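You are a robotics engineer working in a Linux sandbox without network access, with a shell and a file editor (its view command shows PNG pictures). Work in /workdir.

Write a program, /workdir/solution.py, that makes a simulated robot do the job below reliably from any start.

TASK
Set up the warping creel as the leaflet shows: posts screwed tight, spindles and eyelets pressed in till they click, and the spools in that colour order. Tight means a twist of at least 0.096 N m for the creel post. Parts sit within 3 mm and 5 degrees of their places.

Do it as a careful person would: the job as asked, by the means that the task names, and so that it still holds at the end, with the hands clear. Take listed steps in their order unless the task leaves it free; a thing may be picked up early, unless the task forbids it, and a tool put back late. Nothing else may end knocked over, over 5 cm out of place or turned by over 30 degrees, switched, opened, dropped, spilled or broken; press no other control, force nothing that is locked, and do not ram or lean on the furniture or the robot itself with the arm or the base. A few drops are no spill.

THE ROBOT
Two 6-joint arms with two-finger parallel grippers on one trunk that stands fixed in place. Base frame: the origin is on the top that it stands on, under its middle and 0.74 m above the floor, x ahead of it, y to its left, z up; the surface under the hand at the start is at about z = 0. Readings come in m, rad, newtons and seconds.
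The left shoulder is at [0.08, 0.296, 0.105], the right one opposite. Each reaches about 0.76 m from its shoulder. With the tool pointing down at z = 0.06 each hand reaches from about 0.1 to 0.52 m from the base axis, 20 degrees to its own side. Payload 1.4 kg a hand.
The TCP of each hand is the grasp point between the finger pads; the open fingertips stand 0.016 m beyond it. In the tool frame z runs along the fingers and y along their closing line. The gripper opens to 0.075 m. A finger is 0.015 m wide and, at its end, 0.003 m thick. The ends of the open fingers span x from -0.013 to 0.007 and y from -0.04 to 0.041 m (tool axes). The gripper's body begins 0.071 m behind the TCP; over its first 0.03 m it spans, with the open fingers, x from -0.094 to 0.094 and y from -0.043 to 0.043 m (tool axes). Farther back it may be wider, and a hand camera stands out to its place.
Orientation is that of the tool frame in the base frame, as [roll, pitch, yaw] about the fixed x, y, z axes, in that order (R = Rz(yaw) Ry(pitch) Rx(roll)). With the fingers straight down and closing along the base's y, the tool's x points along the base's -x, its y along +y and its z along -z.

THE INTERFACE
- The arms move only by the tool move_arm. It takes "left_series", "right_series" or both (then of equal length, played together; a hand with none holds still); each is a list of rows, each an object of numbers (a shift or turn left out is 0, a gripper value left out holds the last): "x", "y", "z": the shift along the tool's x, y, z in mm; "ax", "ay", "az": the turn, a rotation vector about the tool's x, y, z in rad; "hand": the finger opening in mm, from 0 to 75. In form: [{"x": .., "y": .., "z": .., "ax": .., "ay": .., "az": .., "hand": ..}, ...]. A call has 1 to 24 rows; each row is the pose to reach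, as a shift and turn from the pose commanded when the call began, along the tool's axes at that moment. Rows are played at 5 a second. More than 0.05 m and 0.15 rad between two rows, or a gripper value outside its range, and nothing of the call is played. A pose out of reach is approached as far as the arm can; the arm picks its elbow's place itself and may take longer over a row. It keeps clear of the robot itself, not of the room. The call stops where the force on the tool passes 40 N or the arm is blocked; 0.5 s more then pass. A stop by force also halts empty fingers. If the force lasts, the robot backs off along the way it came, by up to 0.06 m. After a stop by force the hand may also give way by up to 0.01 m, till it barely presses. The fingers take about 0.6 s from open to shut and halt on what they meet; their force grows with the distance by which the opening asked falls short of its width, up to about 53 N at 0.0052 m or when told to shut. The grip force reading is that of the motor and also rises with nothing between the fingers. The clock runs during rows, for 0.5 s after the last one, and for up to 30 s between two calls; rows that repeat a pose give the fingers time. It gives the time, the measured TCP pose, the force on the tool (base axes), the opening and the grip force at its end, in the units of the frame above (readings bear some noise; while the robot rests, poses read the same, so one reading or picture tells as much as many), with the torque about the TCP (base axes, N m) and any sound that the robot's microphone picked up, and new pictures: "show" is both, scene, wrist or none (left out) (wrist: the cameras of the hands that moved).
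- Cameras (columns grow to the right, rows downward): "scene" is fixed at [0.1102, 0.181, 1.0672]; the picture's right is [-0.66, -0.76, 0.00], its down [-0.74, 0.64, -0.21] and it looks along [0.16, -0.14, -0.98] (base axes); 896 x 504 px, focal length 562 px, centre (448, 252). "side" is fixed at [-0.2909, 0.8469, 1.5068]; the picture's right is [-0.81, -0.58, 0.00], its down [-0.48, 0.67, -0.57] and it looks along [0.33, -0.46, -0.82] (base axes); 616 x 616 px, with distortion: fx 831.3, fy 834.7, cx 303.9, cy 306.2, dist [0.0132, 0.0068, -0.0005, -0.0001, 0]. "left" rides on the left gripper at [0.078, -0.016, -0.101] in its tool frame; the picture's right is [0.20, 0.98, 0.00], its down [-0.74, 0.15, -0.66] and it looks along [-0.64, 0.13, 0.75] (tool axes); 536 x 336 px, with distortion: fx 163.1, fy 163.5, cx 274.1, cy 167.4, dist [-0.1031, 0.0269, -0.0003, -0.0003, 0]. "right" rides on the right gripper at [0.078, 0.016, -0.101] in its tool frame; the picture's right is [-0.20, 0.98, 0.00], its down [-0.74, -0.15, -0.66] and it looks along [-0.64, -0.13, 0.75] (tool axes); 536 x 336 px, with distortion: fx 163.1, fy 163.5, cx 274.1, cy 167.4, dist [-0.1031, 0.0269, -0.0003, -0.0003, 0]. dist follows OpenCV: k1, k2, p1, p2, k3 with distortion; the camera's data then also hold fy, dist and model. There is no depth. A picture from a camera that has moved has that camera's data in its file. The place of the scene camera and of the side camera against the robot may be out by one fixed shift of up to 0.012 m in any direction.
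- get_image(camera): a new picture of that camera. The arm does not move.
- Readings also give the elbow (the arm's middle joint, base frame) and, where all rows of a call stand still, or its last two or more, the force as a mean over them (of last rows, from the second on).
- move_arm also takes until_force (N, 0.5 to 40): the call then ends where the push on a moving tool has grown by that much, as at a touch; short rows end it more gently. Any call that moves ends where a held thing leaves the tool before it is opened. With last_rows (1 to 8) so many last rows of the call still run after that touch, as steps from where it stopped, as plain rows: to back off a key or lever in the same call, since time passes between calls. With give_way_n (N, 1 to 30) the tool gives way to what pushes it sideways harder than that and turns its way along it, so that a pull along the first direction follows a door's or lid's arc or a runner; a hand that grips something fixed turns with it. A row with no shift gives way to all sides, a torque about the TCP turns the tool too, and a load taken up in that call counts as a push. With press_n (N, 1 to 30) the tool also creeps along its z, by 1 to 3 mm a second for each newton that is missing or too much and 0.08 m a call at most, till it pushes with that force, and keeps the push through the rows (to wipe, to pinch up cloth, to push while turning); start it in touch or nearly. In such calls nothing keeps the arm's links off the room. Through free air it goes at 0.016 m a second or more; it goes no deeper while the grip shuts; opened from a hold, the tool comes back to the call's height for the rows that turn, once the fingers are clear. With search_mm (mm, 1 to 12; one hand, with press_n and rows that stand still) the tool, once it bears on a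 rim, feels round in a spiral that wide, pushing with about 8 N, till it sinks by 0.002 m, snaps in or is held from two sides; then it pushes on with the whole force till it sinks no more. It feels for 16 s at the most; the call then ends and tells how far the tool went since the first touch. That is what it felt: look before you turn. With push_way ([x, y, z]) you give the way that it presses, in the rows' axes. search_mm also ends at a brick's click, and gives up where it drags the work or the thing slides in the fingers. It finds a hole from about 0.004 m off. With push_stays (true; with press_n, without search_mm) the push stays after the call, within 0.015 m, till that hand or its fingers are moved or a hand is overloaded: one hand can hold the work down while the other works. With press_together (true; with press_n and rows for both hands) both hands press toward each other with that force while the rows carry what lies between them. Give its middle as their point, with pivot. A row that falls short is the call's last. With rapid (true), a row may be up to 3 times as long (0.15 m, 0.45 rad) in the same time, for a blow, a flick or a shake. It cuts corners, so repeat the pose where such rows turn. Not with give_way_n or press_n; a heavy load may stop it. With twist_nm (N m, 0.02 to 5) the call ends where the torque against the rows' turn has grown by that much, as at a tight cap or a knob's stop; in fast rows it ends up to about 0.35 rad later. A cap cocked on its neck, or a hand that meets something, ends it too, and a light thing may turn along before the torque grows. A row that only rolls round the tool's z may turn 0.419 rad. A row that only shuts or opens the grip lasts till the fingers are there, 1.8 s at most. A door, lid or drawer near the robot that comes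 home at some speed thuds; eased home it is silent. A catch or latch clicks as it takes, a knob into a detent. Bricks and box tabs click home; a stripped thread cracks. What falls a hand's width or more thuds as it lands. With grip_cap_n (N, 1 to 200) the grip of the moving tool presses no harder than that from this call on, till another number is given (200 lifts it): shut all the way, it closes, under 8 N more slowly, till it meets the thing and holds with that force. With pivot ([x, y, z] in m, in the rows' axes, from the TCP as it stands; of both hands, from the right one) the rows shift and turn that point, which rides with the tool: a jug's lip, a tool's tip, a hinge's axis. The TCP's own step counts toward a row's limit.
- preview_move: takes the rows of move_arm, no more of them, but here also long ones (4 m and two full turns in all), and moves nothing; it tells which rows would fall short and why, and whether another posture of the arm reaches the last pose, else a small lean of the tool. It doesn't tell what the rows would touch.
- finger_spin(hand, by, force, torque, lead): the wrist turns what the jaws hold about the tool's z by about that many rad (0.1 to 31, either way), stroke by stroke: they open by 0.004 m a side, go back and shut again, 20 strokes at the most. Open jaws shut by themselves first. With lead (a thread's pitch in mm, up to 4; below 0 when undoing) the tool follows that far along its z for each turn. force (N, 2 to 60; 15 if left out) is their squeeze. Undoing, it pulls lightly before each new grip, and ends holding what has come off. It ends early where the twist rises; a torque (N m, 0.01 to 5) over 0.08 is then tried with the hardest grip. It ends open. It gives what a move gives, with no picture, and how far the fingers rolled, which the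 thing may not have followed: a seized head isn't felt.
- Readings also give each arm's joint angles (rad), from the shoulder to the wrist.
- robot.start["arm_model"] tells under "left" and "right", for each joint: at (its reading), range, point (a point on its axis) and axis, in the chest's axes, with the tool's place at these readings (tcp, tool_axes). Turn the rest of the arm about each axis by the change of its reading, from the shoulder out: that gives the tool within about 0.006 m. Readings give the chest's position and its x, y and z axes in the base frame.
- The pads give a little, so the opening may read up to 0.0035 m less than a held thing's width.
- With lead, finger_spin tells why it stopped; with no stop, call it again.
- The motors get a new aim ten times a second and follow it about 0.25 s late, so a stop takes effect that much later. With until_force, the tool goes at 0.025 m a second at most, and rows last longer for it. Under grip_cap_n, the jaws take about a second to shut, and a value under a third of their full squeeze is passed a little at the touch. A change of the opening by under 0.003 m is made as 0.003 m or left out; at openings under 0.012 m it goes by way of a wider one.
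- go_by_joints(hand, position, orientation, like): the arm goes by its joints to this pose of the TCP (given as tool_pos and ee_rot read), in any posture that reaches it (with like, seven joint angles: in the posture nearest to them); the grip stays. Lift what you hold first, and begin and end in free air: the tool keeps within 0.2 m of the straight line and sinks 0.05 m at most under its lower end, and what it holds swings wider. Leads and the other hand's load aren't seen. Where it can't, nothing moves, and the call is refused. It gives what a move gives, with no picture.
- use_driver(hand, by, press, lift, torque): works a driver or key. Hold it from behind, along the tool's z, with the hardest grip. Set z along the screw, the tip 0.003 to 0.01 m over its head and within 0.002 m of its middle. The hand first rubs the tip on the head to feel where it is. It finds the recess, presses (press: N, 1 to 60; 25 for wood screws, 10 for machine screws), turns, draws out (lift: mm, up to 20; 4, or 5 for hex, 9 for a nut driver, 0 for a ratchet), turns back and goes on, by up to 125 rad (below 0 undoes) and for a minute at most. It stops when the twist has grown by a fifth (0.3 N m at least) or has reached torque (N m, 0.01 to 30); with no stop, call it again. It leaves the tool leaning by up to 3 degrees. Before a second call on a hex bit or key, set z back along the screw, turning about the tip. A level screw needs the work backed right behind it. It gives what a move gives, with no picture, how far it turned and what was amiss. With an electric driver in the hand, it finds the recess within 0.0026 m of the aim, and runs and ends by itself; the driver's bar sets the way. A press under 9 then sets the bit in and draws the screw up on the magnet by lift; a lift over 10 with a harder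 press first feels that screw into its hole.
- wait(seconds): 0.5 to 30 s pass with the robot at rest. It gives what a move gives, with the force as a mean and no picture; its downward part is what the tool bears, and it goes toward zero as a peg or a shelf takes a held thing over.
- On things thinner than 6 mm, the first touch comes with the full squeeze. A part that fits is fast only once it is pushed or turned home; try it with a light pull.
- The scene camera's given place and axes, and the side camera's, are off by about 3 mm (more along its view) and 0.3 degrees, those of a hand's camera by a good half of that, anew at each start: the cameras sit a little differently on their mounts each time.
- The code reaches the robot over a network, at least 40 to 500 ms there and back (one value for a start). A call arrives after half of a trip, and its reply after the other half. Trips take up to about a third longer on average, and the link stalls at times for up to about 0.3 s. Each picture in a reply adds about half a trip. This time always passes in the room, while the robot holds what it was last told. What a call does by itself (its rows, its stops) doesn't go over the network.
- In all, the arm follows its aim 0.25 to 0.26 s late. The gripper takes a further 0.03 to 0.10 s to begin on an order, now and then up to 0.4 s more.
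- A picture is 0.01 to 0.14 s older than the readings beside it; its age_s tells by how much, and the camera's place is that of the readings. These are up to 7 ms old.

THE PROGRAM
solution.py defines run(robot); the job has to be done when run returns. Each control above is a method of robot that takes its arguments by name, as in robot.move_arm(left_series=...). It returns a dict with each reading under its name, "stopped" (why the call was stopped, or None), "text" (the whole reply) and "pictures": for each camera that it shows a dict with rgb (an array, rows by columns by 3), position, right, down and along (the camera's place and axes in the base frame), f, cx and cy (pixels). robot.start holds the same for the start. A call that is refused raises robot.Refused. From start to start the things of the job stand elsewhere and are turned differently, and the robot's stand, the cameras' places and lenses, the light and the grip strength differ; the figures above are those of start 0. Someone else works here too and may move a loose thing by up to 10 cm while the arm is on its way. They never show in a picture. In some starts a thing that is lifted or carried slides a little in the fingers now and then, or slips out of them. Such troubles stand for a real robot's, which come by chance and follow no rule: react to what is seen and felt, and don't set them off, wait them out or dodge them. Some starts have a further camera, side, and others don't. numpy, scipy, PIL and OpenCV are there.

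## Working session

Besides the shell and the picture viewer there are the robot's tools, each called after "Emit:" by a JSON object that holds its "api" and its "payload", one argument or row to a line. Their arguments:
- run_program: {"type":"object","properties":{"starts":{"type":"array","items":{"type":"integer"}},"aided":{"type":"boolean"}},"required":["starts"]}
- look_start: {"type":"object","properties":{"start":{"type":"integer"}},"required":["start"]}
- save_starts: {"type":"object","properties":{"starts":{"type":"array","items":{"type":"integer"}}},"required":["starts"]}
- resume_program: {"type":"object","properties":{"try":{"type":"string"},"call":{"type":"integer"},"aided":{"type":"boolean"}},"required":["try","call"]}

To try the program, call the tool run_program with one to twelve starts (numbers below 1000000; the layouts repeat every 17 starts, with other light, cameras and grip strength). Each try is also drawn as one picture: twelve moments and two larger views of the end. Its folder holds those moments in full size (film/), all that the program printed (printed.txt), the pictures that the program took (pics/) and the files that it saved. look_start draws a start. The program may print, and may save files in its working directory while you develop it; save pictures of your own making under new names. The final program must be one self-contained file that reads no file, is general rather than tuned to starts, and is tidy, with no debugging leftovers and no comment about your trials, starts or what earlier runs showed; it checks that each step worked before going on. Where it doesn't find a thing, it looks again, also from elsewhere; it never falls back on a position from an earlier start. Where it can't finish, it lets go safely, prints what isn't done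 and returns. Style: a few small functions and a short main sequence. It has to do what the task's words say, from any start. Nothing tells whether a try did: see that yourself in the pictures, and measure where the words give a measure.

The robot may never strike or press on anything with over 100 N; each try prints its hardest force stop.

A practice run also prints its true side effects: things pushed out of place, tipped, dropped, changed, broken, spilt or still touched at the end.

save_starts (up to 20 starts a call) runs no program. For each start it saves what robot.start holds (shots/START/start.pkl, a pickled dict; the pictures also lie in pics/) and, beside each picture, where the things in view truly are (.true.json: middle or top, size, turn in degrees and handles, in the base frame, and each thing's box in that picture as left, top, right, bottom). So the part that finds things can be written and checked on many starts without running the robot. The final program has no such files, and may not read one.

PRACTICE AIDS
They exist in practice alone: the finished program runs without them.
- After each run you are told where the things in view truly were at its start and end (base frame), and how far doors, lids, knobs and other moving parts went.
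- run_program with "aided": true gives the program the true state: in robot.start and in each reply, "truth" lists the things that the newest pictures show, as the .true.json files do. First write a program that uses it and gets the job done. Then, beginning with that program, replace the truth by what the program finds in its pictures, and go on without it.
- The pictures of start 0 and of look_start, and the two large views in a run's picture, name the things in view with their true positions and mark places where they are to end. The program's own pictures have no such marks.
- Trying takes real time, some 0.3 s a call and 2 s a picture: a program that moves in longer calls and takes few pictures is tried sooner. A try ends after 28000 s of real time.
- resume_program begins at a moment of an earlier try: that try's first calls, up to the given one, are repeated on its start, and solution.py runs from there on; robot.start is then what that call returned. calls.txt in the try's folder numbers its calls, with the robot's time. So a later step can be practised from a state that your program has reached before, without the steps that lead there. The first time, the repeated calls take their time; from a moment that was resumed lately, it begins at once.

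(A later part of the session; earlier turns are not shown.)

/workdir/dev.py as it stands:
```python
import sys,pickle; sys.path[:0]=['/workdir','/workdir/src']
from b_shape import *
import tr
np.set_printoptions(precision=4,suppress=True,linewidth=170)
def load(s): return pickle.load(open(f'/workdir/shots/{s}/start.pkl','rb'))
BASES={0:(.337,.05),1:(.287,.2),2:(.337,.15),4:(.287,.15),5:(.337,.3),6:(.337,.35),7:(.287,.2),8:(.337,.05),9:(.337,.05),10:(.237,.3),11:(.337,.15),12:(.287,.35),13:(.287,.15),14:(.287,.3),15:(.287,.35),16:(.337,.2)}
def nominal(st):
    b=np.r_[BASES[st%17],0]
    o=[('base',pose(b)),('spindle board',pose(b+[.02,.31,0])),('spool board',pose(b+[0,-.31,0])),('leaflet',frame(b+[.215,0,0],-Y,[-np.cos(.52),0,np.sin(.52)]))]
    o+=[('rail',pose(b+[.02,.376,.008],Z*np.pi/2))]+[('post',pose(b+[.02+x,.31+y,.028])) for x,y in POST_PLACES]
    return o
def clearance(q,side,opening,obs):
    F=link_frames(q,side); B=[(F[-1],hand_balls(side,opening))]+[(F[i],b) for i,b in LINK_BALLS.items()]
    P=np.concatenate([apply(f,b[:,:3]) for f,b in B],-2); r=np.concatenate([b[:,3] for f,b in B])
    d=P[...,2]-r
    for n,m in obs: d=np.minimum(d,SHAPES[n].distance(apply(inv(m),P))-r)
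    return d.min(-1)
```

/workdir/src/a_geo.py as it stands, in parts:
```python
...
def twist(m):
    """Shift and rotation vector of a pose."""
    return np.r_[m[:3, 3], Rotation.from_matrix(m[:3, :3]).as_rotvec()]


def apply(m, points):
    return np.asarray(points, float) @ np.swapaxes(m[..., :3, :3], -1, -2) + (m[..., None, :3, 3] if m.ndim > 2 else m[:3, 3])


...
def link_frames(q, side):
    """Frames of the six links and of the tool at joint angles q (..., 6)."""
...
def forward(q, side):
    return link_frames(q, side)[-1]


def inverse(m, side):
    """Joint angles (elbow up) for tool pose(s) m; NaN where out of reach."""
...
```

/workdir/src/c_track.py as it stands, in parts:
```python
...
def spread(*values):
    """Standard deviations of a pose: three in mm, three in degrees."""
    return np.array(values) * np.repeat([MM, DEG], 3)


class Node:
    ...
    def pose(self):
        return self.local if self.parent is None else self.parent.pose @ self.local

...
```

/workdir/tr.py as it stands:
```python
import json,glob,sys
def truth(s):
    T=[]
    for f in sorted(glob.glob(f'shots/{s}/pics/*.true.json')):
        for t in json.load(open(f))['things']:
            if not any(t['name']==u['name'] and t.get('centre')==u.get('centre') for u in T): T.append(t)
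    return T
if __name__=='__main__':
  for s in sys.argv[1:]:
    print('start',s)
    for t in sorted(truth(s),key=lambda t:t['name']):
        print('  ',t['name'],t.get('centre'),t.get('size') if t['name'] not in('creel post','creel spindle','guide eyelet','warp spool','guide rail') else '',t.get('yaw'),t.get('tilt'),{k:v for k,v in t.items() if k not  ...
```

View /workdir/v/s6.png

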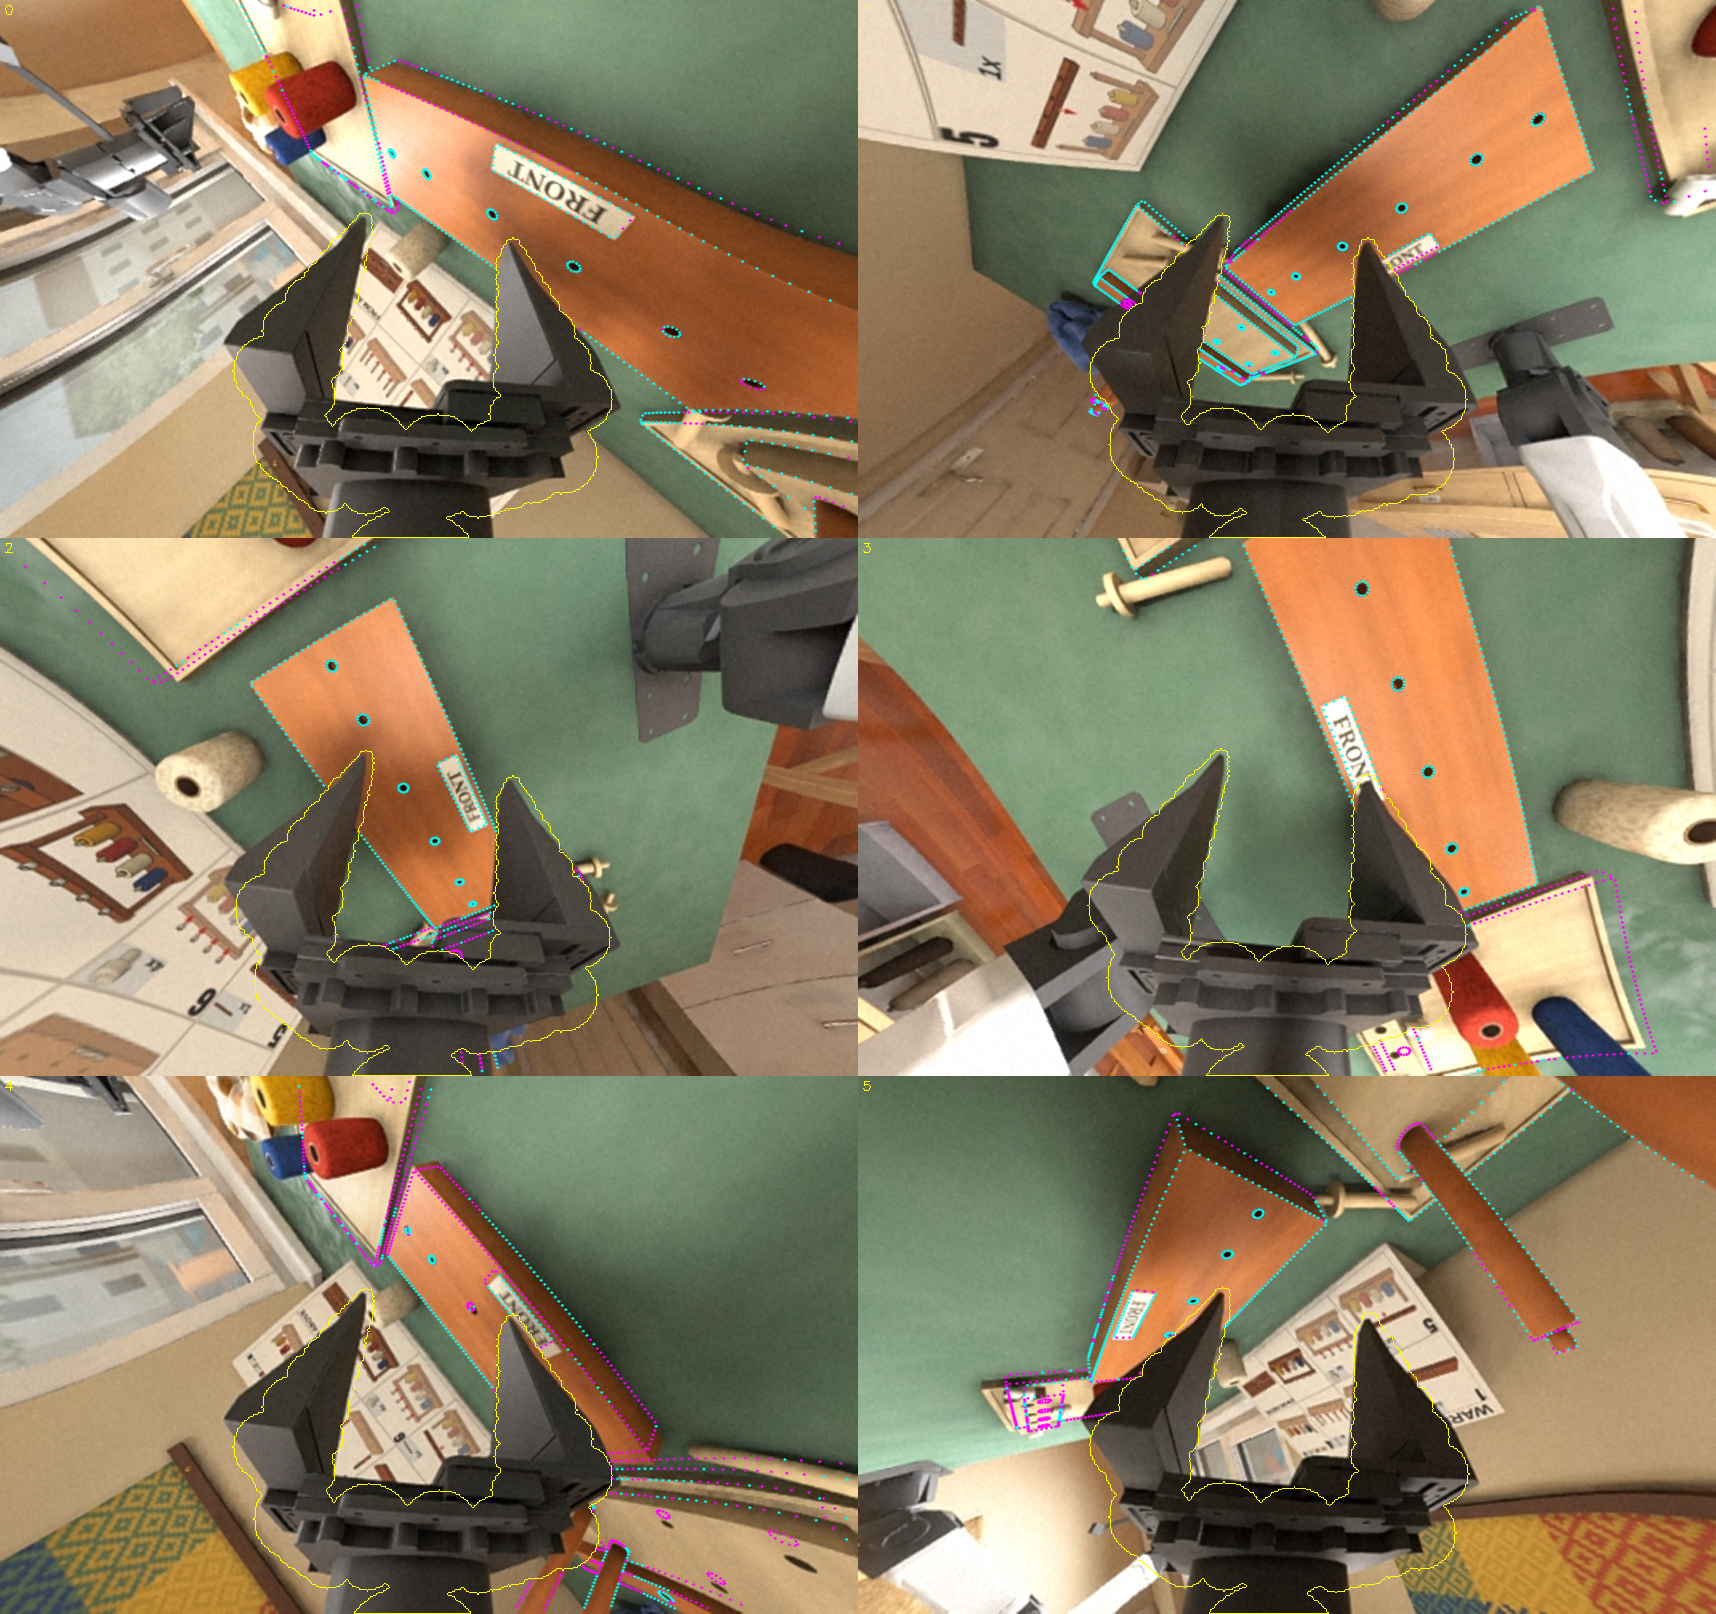

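```bash
cd /workdir; cat > study2.py <<'E'
from dev import *
from c_track import spread
def jac(q,side='left'):
    F=link_frames(q,side); t=F[-1]
    return np.array([np.r_[t[:3,:3].T@np.cross(f[:3,:3]@a,t[:3,3]-f[:3,3]),t[:3,:3].T@f[:3,:3]@a] for f,a in zip(F,AXES)]).T
def grav(q,side='left'):
    F=link_frames(q,side); m=[(1,[0,0,.13],1.2),(2,[.12,0,.055],1.0),(3,[.06,0,.05],.47),(4,[0,0,0],.4),(5,[.06,0,0],.45),(5,[.056,0,-.13],.05)]
    tau=np.zeros(6)
    for i,c,mass in m:
        p=apply(F[i],c)
        for j in range(i+1): tau[j]+=np.cross(p-F[j][:3,3],-Z*9.81*mass)@(F[j][:3,:3]@AXES[j])
    return tau
if __name__=='__main__':
 for st in (6,13):
    D=pickle.load(open(f'v/study{st}.pkl','rb'))
    for i,q,qc,d,P,s in D:
        if s<0.44 or np.sqrt(P[3,3])>0.3*DEG: continue
        M=forward(q,'left')@pose(d[:3],d[3:]); dq=inverse(M,'left')-q
        print(st,'%2d'%i,np.array2string(q,precision=2,floatmode='fixed',sign=' '),np.array2string(dq/DEG,precision=1,floatmode='fixed',sign=' '),np.array2string((qc-q)/DEG,precision=1,floatmode='fixed',sign=' '),np.array2string(grav(q)[1:],precision=2,floatmode='fixed',sign=' '))
E
python3 study2.py
```

```text
6  2 [ 0.55 -0.01  0.48  1.15  0.77  0.72] [-0.6  2.5 -1.7  1.5  1.5 -2.5] [ 0.3  0.6  0.5 -0.5  0.8  0.6] [ 4.65  4.72  0.13 -0.17  0.04]
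6  3 [ 0.24  0.01  0.15  1.17 -0.08 -1.88] [ 0.7  2.2 -1.7  2.5  1.6 -1.4] [-0.3  0.6 -0.8  0.3 -0.5 -0.3] [ 5.22  5.16  0.54 -0.04  0.02]
6  4 [ 0.15  0.11  0.17  1.45  0.10 -0.75] [ 0.7  2.6 -2.6  2.7  1.2 -1.2] [-0.4  0.3  0.5  0.3  0.4  0.2] [ 5.51  4.66 -0.01 -0.07 -0.00]
6  6 [-0.39 -0.47  0.83  1.23 -0.49  1.84] [ 3.3  2.0 -0.2 -0.6  1.4  1.6] [-0.3 -0.6  0.4 -0.2 -0.6  0.4] [ 1.44  4.88  0.23  0.19  0.01]
6  8 [ 0.84 -0.18  0.45  0.92  0.53  1.88] [-1.5  2.3 -1.3  1.6  0.6 -3.3] [ 0.3  0.4 -0.7 -0.3 -0.5  0.4] [ 3.98  5.34  0.68 -0.09 -0.03]
6  9 [ 0.83 -0.17  0.45  0.91  0.53  1.88] [-1.2  2.4 -1.3  1.6  0.7 -3.2] [-0.0  0.4 -0.8 -0.3 -0.5 -0.1] [ 4.05  5.35  0.68 -0.09 -0.03]
6 10 [ 0.84 -0.16  0.44  0.91  0.53  1.88] [-1.6  2.4 -1.6  1.9  0.5 -3.2] [ 0.2  0.4 -0.9 -0.0 -0.3  0.2] [ 4.15  5.35  0.68 -0.09 -0.03]
6 11 [ 0.84 -0.16  0.42  0.92  0.53  1.88] [-1.5  2.4 -1.7  2.1  0.5 -3.2] [ 0.3  0.5 -0.8  0.6 -0.2  0.3] [ 4.15  5.36  0.69 -0.09 -0.03]
6 12 [-0.17  0.18  0.03  1.22 -0.24 -0.79] [ 1.6  1.8 -1.7  2.4  1.7 -0.3] [-0.4  0.7 -0.9  0.8 -0.6 -0.4] [ 6.35  5.01  0.36  0.02 -0.00]
6 13 [ 0.16  0.17 -0.13  1.36  0.26 -0.50] [ 0.6  2.2 -1.9  2.7  1.4 -1.2] [ 0.3 -0.3 -1.1  0.7  0.6  0.3] [ 6.22  4.90  0.38 -0.10  0.02]
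6 15 [ 0.13 -0.03  0.39  0.92  0.07 -0.42] [ 0.6  2.5 -1.7  2.2  1.4 -1.2] [ 0.3  0.3  0.8 -0.6  0.5 -0.7] [ 4.93  5.17  0.52 -0.05  0.01]
6 16 [ 0.25  0.39 -0.13  1.39  0.27 -1.64] [ 0.2  2.4 -3.1  3.1  1.4 -1.4] [ 0.2  0.4 -0.4  0.3  0.5 -0.3] [ 7.69  4.80  0.14 -0.14 -0.01]
6 17 [-0.18  0.09 -0.09  1.42 -0.15 -1.63] [ 1.5  2.1 -1.9  2.7  1.6 -0.5] [-0.4 -0.5  0.2  0.4 -0.6  0.2] [ 5.59  4.89  0.41 -0.02  0.01]
6 18 [-0.18  0.09 -0.09  1.42 -0.15 -1.63] [ 1.4  2.0 -1.9  2.7  1.6 -0.6] [-0.2  0.3 -0.6  0.5 -0.5  0.3] [ 5.61  4.89  0.41 -0.02  0.01]
6 19 [-0.17  0.09 -0.09  1.42 -0.15 -1.62] [ 1.1  2.1 -2.0  2.8  1.6 -0.6] [ 0.2  0.1 -0.3  0.3 -0.4  0.2] [ 5.61  4.88  0.41 -0.02  0.01]
6 20 [-0.17  0.09 -0.11  1.44 -0.15 -1.61] [ 1.2  2.2 -2.1  2.8  1.6 -0.6] [ 0.2  0.4 -0.7  0.5 -0.4  0.2] [ 5.58  4.86  0.41 -0.02  0.01]
6 21 [ 0.84 -0.21  0.18  1.22  0.57  1.85] [-1.1  1.4 -0.3  1.1  1.1 -2.9] [ 0.3 -0.7  0.7 -0.8  0.6  0.3] [ 3.51  5.11  0.68 -0.10 -0.03]
6 22 [ 0.39 -0.63  0.40  1.30  0.37 -1.13] [ 0.1  1.8  0.2  0.9  1.2 -1.9] [-0.2 -0.4  0.6  0.3 -0.4 -0.2] [ 0.27  4.78  0.75 -0.14  0.04]
6 23 [ 0.04 -0.51  0.85  0.66  0.12 -0.90] [ 1.7  2.6 -0.8  1.4  2.2 -0.5] [-0.3  0.7  0.4 -0.7 -0.4  0.5] [ 1.75  5.48  0.82 -0.07  0.03]
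6 24 [-0.31 -0.02  0.22  1.40 -0.53  1.12] [ 2.5  1.6 -1.3  1.1  1.9  0.9] [-0.2  0.4 -0.7  0.4 -0.6  0.4] [ 4.64  4.83  0.18  0.20 -0.01]
6 25 [ 0.58 -0.05  0.36  1.10  0.08 -0.21] [-0.5  2.3 -1.2  2.0  1.3 -2.3] [ 0.1 -0.6  0.4 -0.4  0.2 -0.7] [ 4.66  5.02  0.35 -0.03  0.01]
6 26 [ 0.13  0.33 -0.28  1.43 -0.11  0.33] [ 1.1  2.6 -2.9  3.1  1.8 -1.0] [-0.2  0.7 -0.9  0.7 -0.4  0.5] [ 7.27  4.82  0.29  0.05 -0.01]
6 27 [ 0.13  0.34 -0.31  1.44 -0.11  0.33] [ 1.0  2.6 -3.0  3.2  1.8 -1.0] [-0.3  0.6 -0.8  0.6 -0.5  0.4] [ 7.40  4.81  0.29  0.05 -0.01]
6 28 [ 0.14  0.35 -0.32  1.44 -0.11  0.34] [ 0.8  2.6 -3.0  3.2  1.8 -1.0] [ 0.1  0.7 -0.6  0.4 -0.4  0.5] [ 7.40  4.80  0.30  0.05 -0.01]
6 29 [ 0.14  0.35 -0.34  1.45 -0.11  0.34] [ 0.8  2.6 -3.0  3.2  1.8 -1.0] [ 0.1  0.7 -0.7  0.5 -0.4  0.4] [ 7.40  4.78  0.30  0.05 -0.01]
6 31 [ 0.21 -0.34  0.54  1.11  0.44 -1.28] [ 0.7  1.8 -0.3  1.0  1.4 -1.3] [-0.4  0.4  0.1 -0.1 -0.5  0.3] [ 2.61  5.15  0.50 -0.18  0.02]
6 32 [-0.33 -0.32  0.31  1.44 -0.10 -1.59] [ 2.5  1.6 -0.7  1.8  1.7  0.6] [-0.6 -0.1 -0.9  0.5 -0.5 -0.5] [ 2.43  4.86  0.40 -0.03  0.01]
6 33 [-0.18  0.03  0.19  1.40  0.04 -1.09] [ 1.1  2.1 -1.9  2.6  1.1 -0.5] [ 0.3  0.7 -0.9  0.0  0.4  0.4] [ 5.00  4.80  0.15 -0.07 -0.00]
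6 34 [ 1.06 -0.69  0.83  0.91  0.84 -0.90] [-3.6  0.6  1.2 -2.5 -0.6 -6.7] [ 0.2 -0.0  0.4 -0.8  0.5 -0.5] [ 0.41  5.32  0.71 -0.22  0.05]
6 40 [ 0.76  0.12  0.30  1.34  0.18  1.70] [-0.8  2.3 -1.5  1.9  2.0 -2.4] [ 0.1 -0.7  0.4 -0.4  0.3  0.2] [ 5.55  4.63 -0.00  0.01  0.01]
6 41 [ 0.04 -0.14  0.56  1.19  0.02 -0.99] [ 1.3  2.9 -2.2  2.7  1.4 -0.5] [-0.6 -0.7  0.6 -0.5 -0.7 -0.8] [ 3.69  4.78  0.15 -0.06 -0.00]
6 42 [ 0.19 -0.04  0.32  1.14  0.22 -1.72] [ 0.2  2.2 -1.7  2.4  1.2 -1.4] [ 0.3  0.2 -0.2 -0.5  0.6 -0.6] [ 4.76  5.08  0.41 -0.12  0.01]
6 44 [-0.07  0.06  0.29  1.28 -0.05 -0.21] [ 1.6  2.1 -1.8  2.1  1.6 -0.4] [-0.1  0.3 -0.4  0.3 -0.2  0.5] [ 5.23  4.75  0.09  0.00 -0.00]
6 49 [-0.07 -0.19  0.42  1.11  0.00 -1.43] [ 1.4  1.9 -1.0  1.8  1.6 -0.6] [-0.2  0.2 -0.3  0.3 -0.4 -0.6] [ 3.68  5.16  0.50 -0.06  0.01]
6 50 [ 0.09 -0.06  0.26  1.24 -0.39  1.69] [ 0.8  2.6 -1.8  2.1  1.9 -0.9] [ 0.5  0.3 -0.5  0.3 -0.5  0.5] [ 4.57  5.04  0.39  0.17 -0.01]
6 51 [ 0.01 -0.08  0.13  1.29 -0.10 -0.97] [ 1.4  1.9 -1.1  2.0  1.6 -0.5] [-0.2 -0.6 -0.4  0.3  0.3 -0.2] [ 4.38  5.00  0.47 -0.02  0.01]
6 52 [-0.08  0.07  0.14  1.16 -0.09 -0.63] [ 1.5  1.9 -1.6  2.4  1.6 -0.5] [-0.2  0.3  0.6 -0.5  0.3  0.3] [ 5.59  5.07  0.42 -0.01  0.00]
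6 53 [ 0.30 -0.14  0.26  1.26  0.01  1.19] [ 0.4  2.5 -1.5  2.0  1.7 -1.4] [ 0.3 -0.6  0.5  0.5  0.5  0.2] [ 4.00  5.03  0.43  0.06 -0.01]
6 55 [-0.48 -0.53  0.68  1.00 -0.20 -0.13] [ 3.4  1.3  0.2  0.7  2.8  1.7] [-0.0  0.5  0.0 -0.5 -0.2 -0.1] [ 1.40  5.27  0.65  0.05 -0.01]
6 56 [-0.46 -0.53  0.67  1.00 -0.20 -0.11] [ 3.2  1.3  0.1  0.7  2.7  1.5] [ 0.3 -0.0  0.4 -0.5  0.2  0.2] [ 1.41  5.27  0.65  0.05 -0.01]
6 57 [-0.46 -0.53  0.67  1.00 -0.20 -0.11] [ 3.2  1.3  0.2  0.7  2.6  1.4] [ 0.1  0.1 -0.6  0.3  0.1  0.2] [ 1.41  5.27  0.65  0.05 -0.01]
13  4 [-0.59 -0.86  0.91  0.79  0.18 -0.98] [ 4.2  5.9 -0.2  0.4  2.8  4.1] [ 0.6 -0.4  0.8 -0.7  0.9 -0.2] [-0.35  5.48  0.96 -0.08  0.04]
13  6 [-0.15 -0.11  0.43  1.06  0.52 -0.99] [ 0.0  5.5 -3.9  3.7  0.2  0.7] [ 0.1  0.2  0.3 -0.3  0.3 -0.7] [ 4.24  5.08  0.41 -0.19  0.03]
13  7 [-0.28  0.04  0.15  1.38  0.25 -0.92] [ 1.0  4.9 -3.9  4.0  0.1  1.4] [-0.3  0.6 -0.7  0.5 -0.4  0.2] [ 5.17  4.83  0.18 -0.12  0.01]
13  8 [-0.28  0.06  0.13  1.39  0.25 -0.92] [ 0.9  5.0 -4.1  4.1  0.1  1.3] [-0.2  0.3 -0.5  0.3 -0.4  0.3] [ 5.32  4.82  0.18 -0.12  0.01]
13  9 [-0.27  0.06  0.13  1.39  0.25 -0.90] [ 0.6  5.0 -4.0  4.0  0.1  1.2] [ 0.2  0.2 -0.3  0.4 -0.4  0.4] [ 5.31  4.82  0.18 -0.12  0.01]
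13 10 [-0.27  0.06  0.12  1.41  0.25 -0.90] [ 0.6  5.0 -4.0  4.0  0.1  1.2] [ 0.1  0.2 -0.6  0.3 -0.5  0.4] [ 5.30  4.81  0.17 -0.12  0.01]
13 12 [-0.49  0.05 -0.01  1.21  0.10 -1.14] [ 1.7  4.8 -3.8  4.6  0.3  2.1] [-0.2  0.4 -0.5  0.4  0.1 -0.6] [ 5.51  5.09  0.57 -0.08  0.02]
13 15 [-0.62 -0.02  0.39  0.94 -0.13 -1.14] [ 2.2  4.8 -3.2  3.6  0.5  2.9] [ 0.1 -0.3  0.5 -0.5 -0.3 -0.5] [ 5.01  5.17  0.52 -0.02  0.01]
13 20 [-0.08 -0.17  0.08  1.40  0.09  1.08] [-0.1  4.1 -2.1  3.8  0.1  0.4] [ 0.2  0.3 -0.5  0.4  0.1 -0.4] [ 3.51  4.84  0.52  0.03 -0.01]
13 22 [ 0.06 -0.09  0.52  1.02  0.44 -0.92] [-0.8  5.3 -3.6  3.1  0.4 -0.3] [ 0.2  0.4 -0.4 -0.2  0.6 -0.5] [ 4.29  4.95  0.33 -0.17  0.02]
13 25 [-0.21 -0.01  0.39  1.10  0.62  0.58] [ 0.1  4.9 -4.1  5.0  0.1  1.1] [ 0.3  0.5 -0.5  0.3  0.6 -0.4] [ 4.86  4.94  0.29 -0.14  0.03]
13 30 [-0.48 -0.47  0.37  1.18  0.34  0.58] [ 2.2  5.0 -2.1  4.4  1.0  3.0] [-0.2 -0.6 -0.3  0.2  0.0 -0.9] [ 1.55  5.04  0.74 -0.06 -0.00]
13 32 [-0.30 -0.39  0.64  1.17 -0.08 -1.08] [ 1.7  5.6 -1.9  1.4  0.5  2.3] [ 0.3 -0.2 -0.6  0.3  0.2  0.3] [ 2.12  5.06  0.39 -0.03  0.01]
13 33 [-0.59  0.37 -0.10  1.44  0.18  0.44] [ 1.4  4.3 -4.7  5.9 -0.7  1.6] [-0.3  0.7 -0.6  0.3  0.1  0.5] [ 7.45  4.67 -0.00 -0.02  0.01]
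13 34 [-0.24 -0.26  0.55  1.27 -0.05  1.94] [ 1.1  3.3 -1.0  2.2 -0.2  1.7] [ 0.3 -0.7  0.7 -0.5 -0.5  0.7] [ 2.97  4.93  0.27  0.07  0.00]
```

```bash
cd /workdir; cat > study3.py <<'E'
from study2 import *
from scipy.optimize import least_squares
U=spread(*[1]*6)
def model(v,q,qc,g):
    dq=v['off']*DEG+v['comp']*g*DEG+v['back']*np.clip((qc-q)/(0.3*DEG),-1,1)*DEG+v['gain']*q*DEG+v['sgn']*np.tanh(g/0.03)*DEG
    s=SHOULDER['left']
    return pose(s)@pose(v['foot'][:3]*MM,v['foot'][3:]*DEG)@pose(-s)@forward(q+dq,'left')@pose(v['mount'][:3]*MM,v['mount'][3:]*DEG)
PRI=dict(off=[3]*6,foot=[15,15,15,1,1,1],mount=[1.5,1.5,1.5,.2,.2,.2],comp=[0,.3,.3,1,1,1],back=[.3]*6,gain=[1]*6,sgn=[0,.3,0,.3,.3,.3])
def fitm(D,use,verbose=False):
    def unpack(x): return {k:x[6*i:6*i+6]*np.array(PRI[k])*(k in use) for i,k in enumerate(PRI)}
    G=[grav(d[1]) for d in D]
    Wt=[np.linalg.cholesky(inv(d[4]+np.diag(spread(.3,.3,.3,.1,.1,.1)**2))).T for d in D]
    def errs(x):
        v=unpack(x); return [twist(inv(model(v,q,qc,g))@forward(q,'left')@pose(d[:3],d[3:])) for (i,q,qc,d,P,s),g in zip(D,G)]
    r=least_squares(lambda x:np.r_[np.concatenate([w@e for w,e in zip(Wt,errs(x))]),x],np.zeros(6*len(PRI)),loss='soft_l1',f_scale=2)
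    E=np.array(errs(r.x))/U
    print(use,'cost %.0f'%r.cost,'rms',np.round(E.std(0),2),'mad',np.round(1.48*np.median(abs(E),0),2))
    if verbose:
        for k,a in unpack(r.x).items():
            if k in use: print('    ',k,np.round(a,2))
    return E
for st in (6,13):
    D=[d for d in pickle.load(open(f'v/study{st}.pkl','rb')) if d[5]>=0.44 and np.sqrt(d[4][3,3])<0.3*DEG]
    fitm(D,['off','mount'])
    fitm(D,['off','mount','foot'],True)
    fitm(D,['off','mount','foot','comp'])
    fitm(D,['off','mount','foot','back'])
    fitm(D,['off','mount','foot','back','comp'],True)
    fitm(D,['off','mount','foot','back','comp','gain'])
    fitm(D,['off','mount','foot','back','comp','sgn'],True)
E
python3 study3.py
```

```text
['off', 'mount'] cost 1302 rms [2.54 2.75 3.18 0.27 0.26 0.18] mad [2.18 3.27 4.37 0.35 0.26 0.24]
['off', 'mount', 'foot'] cost 280 rms [0.8  0.68 0.82 0.22 0.16 0.19] mad [1.01 0.71 0.74 0.16 0.18 0.2 ]
     off [ 0.32 -0.5  -0.    3.35  1.22 -1.42]
     foot [12.69  2.43 -4.45 -0.33  0.14  0.04]
     mount [-0.04  0.6  -0.28  0.1  -0.17 -0.01]
['off', 'mount', 'foot', 'comp'] cost 221 rms [0.76 0.58 0.73 0.21 0.15 0.16] mad [0.75 0.8  0.79 0.18 0.15 0.15]
['off', 'mount', 'foot', 'back'] cost 176 rms [0.4  0.52 0.81 0.22 0.17 0.13] mad [0.35 0.58 0.89 0.18 0.14 0.14]
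['off', 'mount', 'foot', 'back', 'comp'] cost 130 rms [0.37 0.41 0.72 0.2  0.14 0.1 ] mad [0.37 0.41 0.76 0.16 0.1  0.07]
     off [ 0.38 -0.4   0.01  2.79  1.26 -1.34]
     foot [12.28  2.35 -2.   -0.26 -0.16  0.04]
     mount [ 0.5   0.69  1.39  0.09 -0.04 -0.02]
     comp [ 0.    0.05  0.03  0.82  1.73 -0.38]
     back [-0.21 -0.06 -0.02 -0.03 -0.05 -0.05]
['off', 'mount', 'foot', 'back', 'comp', 'gain'] cost 123 rms [0.37 0.44 0.7  0.2  0.13 0.1 ] mad [0.33 0.46 0.61 0.19 0.1  0.07]
['off', 'mount', 'foot', 'back', 'comp', 'sgn'] cost 128 rms [0.38 0.41 0.72 0.2  0.14 0.1 ] mad [0.43 0.41 0.82 0.14 0.11 0.09]
     off [ 0.4  -0.41  0.07  2.74  1.26 -1.32]
     foot [12.36  2.24 -2.01 -0.27 -0.17  0.04]
     mount [ 0.51  0.72  1.36  0.08 -0.03 -0.02]
     comp [ 0.    0.05  0.02  0.79  1.29 -0.1 ]
     back [-0.21 -0.06 -0.01 -0.03 -0.05 -0.05]
     sgn [-0.   -0.    0.    0.06  0.06 -0.02]
['off', 'mount'] cost 690 rms [2.76 3.85 4.57 0.58 0.37 0.17] mad [1.82 1.7  4.   0.36 0.46 0.18]
['off', 'mount', 'foot'] cost 112 rms [0.82 0.69 0.73 0.33 0.22 0.15] mad [1.13 0.81 0.5  0.3  0.3  0.14]
     off [0.04 0.34 0.46 5.03 0.26 0.55]
     foot [22.72 -0.4  -5.77  0.08 -0.7   0.  ]
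     mount [-0.57 -3.36  0.36  0.2   0.17  0.03]
['off', 'mount', 'foot', 'comp'] cost 84 rms [0.74 0.61 0.59 0.27 0.16 0.13] mad [0.73 0.58 0.57 0.26 0.2  0.15]
['off', 'mount', 'foot', 'back'] cost 81 rms [0.54 0.51 0.67 0.36 0.2  0.11] mad [0.33 0.62 0.39 0.17 0.19 0.14]
['off', 'mount', 'foot', 'back', 'comp'] cost 61 rms [0.58 0.51 0.51 0.27 0.16 0.08] mad [0.4  0.37 0.39 0.25 0.15 0.11]
     off [0.03 0.17 0.36 4.27 0.   0.49]
     foot [22.28 -0.57 -1.78 -0.26 -0.75  0.  ]
     mount [-0.44 -3.37  2.78  0.21  0.24  0.03]
     comp [ 0.    0.08  0.09  1.01  1.16 -0.18]
     back [-0.19 -0.08  0.01  0.02 -0.02 -0.04]
['off', 'mount', 'foot', 'back', 'comp', 'gain'] cost 59 rms [0.58 0.48 0.52 0.27 0.16 0.08] mad [0.32 0.35 0.44 0.17 0.17 0.09]
['off', 'mount', 'foot', 'back', 'comp', 'sgn'] cost 56 rms [0.52 0.54 0.58 0.26 0.13 0.08] mad [0.33 0.45 0.32 0.14 0.16 0.09]
     off [ 0.06  0.14 -0.08  4.49  0.02  0.53]
     foot [21.97 -0.64 -1.7  -0.25 -0.72  0.01]
     mount [-0.41 -3.25  3.01  0.19  0.25  0.03]
     comp [ 0.    0.05  0.16  1.16  0.96 -0.11]
     back [-0.18 -0.06  0.02  0.02 -0.02 -0.04]
     sgn [ 0.    0.19  0.   -0.27  0.04 -0.01]
```

```bash
cd /workdir; ls -la . src runs; cat src/a_geo.py
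```

```text
.:
total 92
drwxr-xr-x  9 agent agent 4096 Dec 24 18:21 .
drwxr-xr-x 22 root  root  4096 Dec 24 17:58 ..
drwxr-xr-x  2 agent agent 4096 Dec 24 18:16 __pycache__
-rw-r--r--  1 agent agent 4000 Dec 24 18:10 arm0.py
-rw-r--r--  1 agent agent 1453 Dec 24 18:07 cam.py
-rw-r--r--  1 agent agent 1129 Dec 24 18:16 dev.py
-rw-r--r--  1 agent agent 1223 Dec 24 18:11 gv.py
-rw-r--r--  1 agent agent  944 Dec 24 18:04 kin.py
-rw-r--r--  1 agent agent  813 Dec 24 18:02 mont.py
-rw-r--r--  1 agent agent  882 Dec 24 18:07 ov.py
drwxr-xr-x  2 agent agent 4096 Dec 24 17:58 pics
drwxr-xr-x  6 agent agent 4096 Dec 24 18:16 runs
drwxr-xr-x 18 agent agent 4096 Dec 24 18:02 shots
-rw-r--r--  1 agent agent 1457 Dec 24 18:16 solution.py
drwxr-xr-x  3 agent agent 4096 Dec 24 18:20 src
drwxr-xr-x  3 agent agent 4096 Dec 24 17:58 start0
-rw-r--r--  1 agent agent 2169 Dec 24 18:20 study.py
-rw-r--r--  1 agent agent 1103 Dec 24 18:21 study2.py
-rw-r--r--  1 agent agent 1748 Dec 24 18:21 study3.py
-rw-r--r--  1 agent agent  685 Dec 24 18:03 tr.py
drwxr-xr-x  2 agent agent 4096 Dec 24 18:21 v
-rw-r--r--  1 agent agent 1007 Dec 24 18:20 vis.py

runs:
total 24
drwxr-xr-x 6 agent agent 4096 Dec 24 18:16 .
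drwxr-xr-x 9 agent agent 4096 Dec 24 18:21 ..
drwxr-xr-x 4 agent agent 4096 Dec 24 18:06 002_start2
drwxr-xr-x 4 agent agent 4096 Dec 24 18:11 003_start2
drwxr-xr-x 4 agent agent 4096 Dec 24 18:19 004_start13
drwxr-xr-x 4 agent agent 4096 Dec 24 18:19 004_start6

src:
total 40
drwxr-xr-x 3 agent agent  4096 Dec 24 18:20 .
drwxr-xr-x 9 agent agent  4096 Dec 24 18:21 ..
drwxr-xr-x 2 agent agent  4096 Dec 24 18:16 __pycache__
-rw-r--r-- 1 agent agent  3471 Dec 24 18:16 a_geo.py
-rw-r--r-- 1 agent agent  8855 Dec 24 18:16 b_shape.py
-rw-r--r-- 1 agent agent 10409 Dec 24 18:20 c_track.py
import cv2
import numpy as np
from scipy.spatial.transform import Rotation

# ---------------------------------------------------------------- geometry and kinematics

X, Y, Z = np.eye(3)
MM, DEG = 0.001, np.pi / 180
inv, norm = np.linalg.inv, np.linalg.norm


def unit(v):
    return v / np.maximum(norm(v, axis=-1, keepdims=True), 1e-12)


def pose(shift=(0, 0, 0), turn=(0, 0, 0)):
    """4x4 pose(s) from shift(s) and rotation vector(s)."""
    shift, turn = np.broadcast_arrays(np.asarray(shift, float), np.asarray(turn, float))
    out = np.zeros(shift.shape[:-1] + (4, 4))
    out[..., :3, :3] = Rotation.from_rotvec(turn.reshape(-1, 3).copy()).as_matrix().reshape(out[..., :3, :3].shape)
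    out[..., :3, 3], out[..., 3, 3] = shift, 1
    return out


def frame(origin, x, z):
    """Pose with this z axis and its x axis as near to x as can be."""
    z = unit(np.asarray(z, float))
    y = unit(np.cross(z, x))
    return np.vstack([np.column_stack([np.cross(y, z), y, z, origin]), [0, 0, 0, 1]])


def twist(m):
    """Shift and rotation vector of a pose."""
    return np.r_[m[:3, 3], Rotation.from_matrix(m[:3, :3]).as_rotvec()]


def apply(m, points):
    return np.asarray(points, float) @ np.swapaxes(m[..., :3, :3], -1, -2) + (m[..., None, :3, 3] if m.ndim > 2 else m[:3, 3])


def heading(angle):
    return np.array([np.cos(angle), np.sin(angle), 0])


SHOULDER = {'left': np.array([0.06, 0.3, 0.105]), 'right': np.array([0.06, -0.3, 0.105])}
AXES = np.array([Z, Y, Y, Y, -Z, X])
LINKS = np.array([[0, 0, 0], [0.02, 0, 0], [0, 0, 0.264], [0.245, 0, 0.06], [0.074, 0, 0], [0, 0, 0]])
TOOL = frame([0.1663, 0, -0.044], -Z, X)
LOW = np.array([-2.5, -1.536, -1.536, -1.536, -1.536, -2.059])
HIGH = np.array([2.5, 2.059, 1.2, 1.536, 1.536, 2.059])


def link_frames(q, side):
    """Frames of the six links and of the tool at joint angles q (..., 6)."""
    q = np.asarray(q, float)
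    m, out = pose(SHOULDER[side]), []
    for i in range(6):
        m = m @ pose(LINKS[i], q[..., i, None] * AXES[i])
        out.append(m)
    return out + [m @ TOOL]


def forward(q, side):
    return link_frames(q, side)[-1]


def inverse(m, side):
    """Joint angles (elbow up) for tool pose(s) m; NaN where out of reach."""
    x, z = m[..., :3, 0], m[..., :3, 2]
    wrist = m[..., :3, 3] + TOOL[2, 3] * x - TOOL[0, 3] * z - SHOULDER[side]
    yaw = np.arctan2(wrist[..., 1], wrist[..., 0])
    c, s = np.cos(yaw), np.sin(yaw)
    pitch = np.arctan2(-z[..., 2], z[..., 0] * c + z[..., 1] * s)
    out = np.hypot(wrist[..., 0], wrist[..., 1]) - LINKS[1, 0] - LINKS[4, 0] * np.cos(pitch)
    up = wrist[..., 2] + LINKS[4, 0] * np.sin(pitch)
    a, b, d = norm(LINKS[2]), norm(LINKS[3]), np.hypot(out, up)
    with np.errstate(invalid='ignore'):
        shoulder = np.arctan2(out, up) - np.arccos((a * a + d * d - b * b) / (2 * a * d))
        elbow = np.arccos((d * d - a * a - b * b) / (2 * a * b)) - np.arctan2(LINKS[3, 0], LINKS[3, 2])
    top = np.stack([np.sin(pitch) * c, np.sin(pitch) * s, np.cos(pitch)], -1)
    return np.stack([yaw, shoulder, elbow, (pitch - shoulder - elbow + np.pi) % (2 * np.pi) - np.pi,
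                     np.arcsin(np.clip(z[..., 0] * s - z[..., 1] * c, -1, 1)),
                     np.arctan2(-(np.cross(top, x) * z).sum(-1), -(top * x).sum(-1))], -1)


def joint_room(q):
    """Angle left to the nearest joint limit; negative if beyond it or out of reach."""
    return np.nan_to_num(np.minimum(q - LOW, HIGH - q).min(-1), nan=-1)
```

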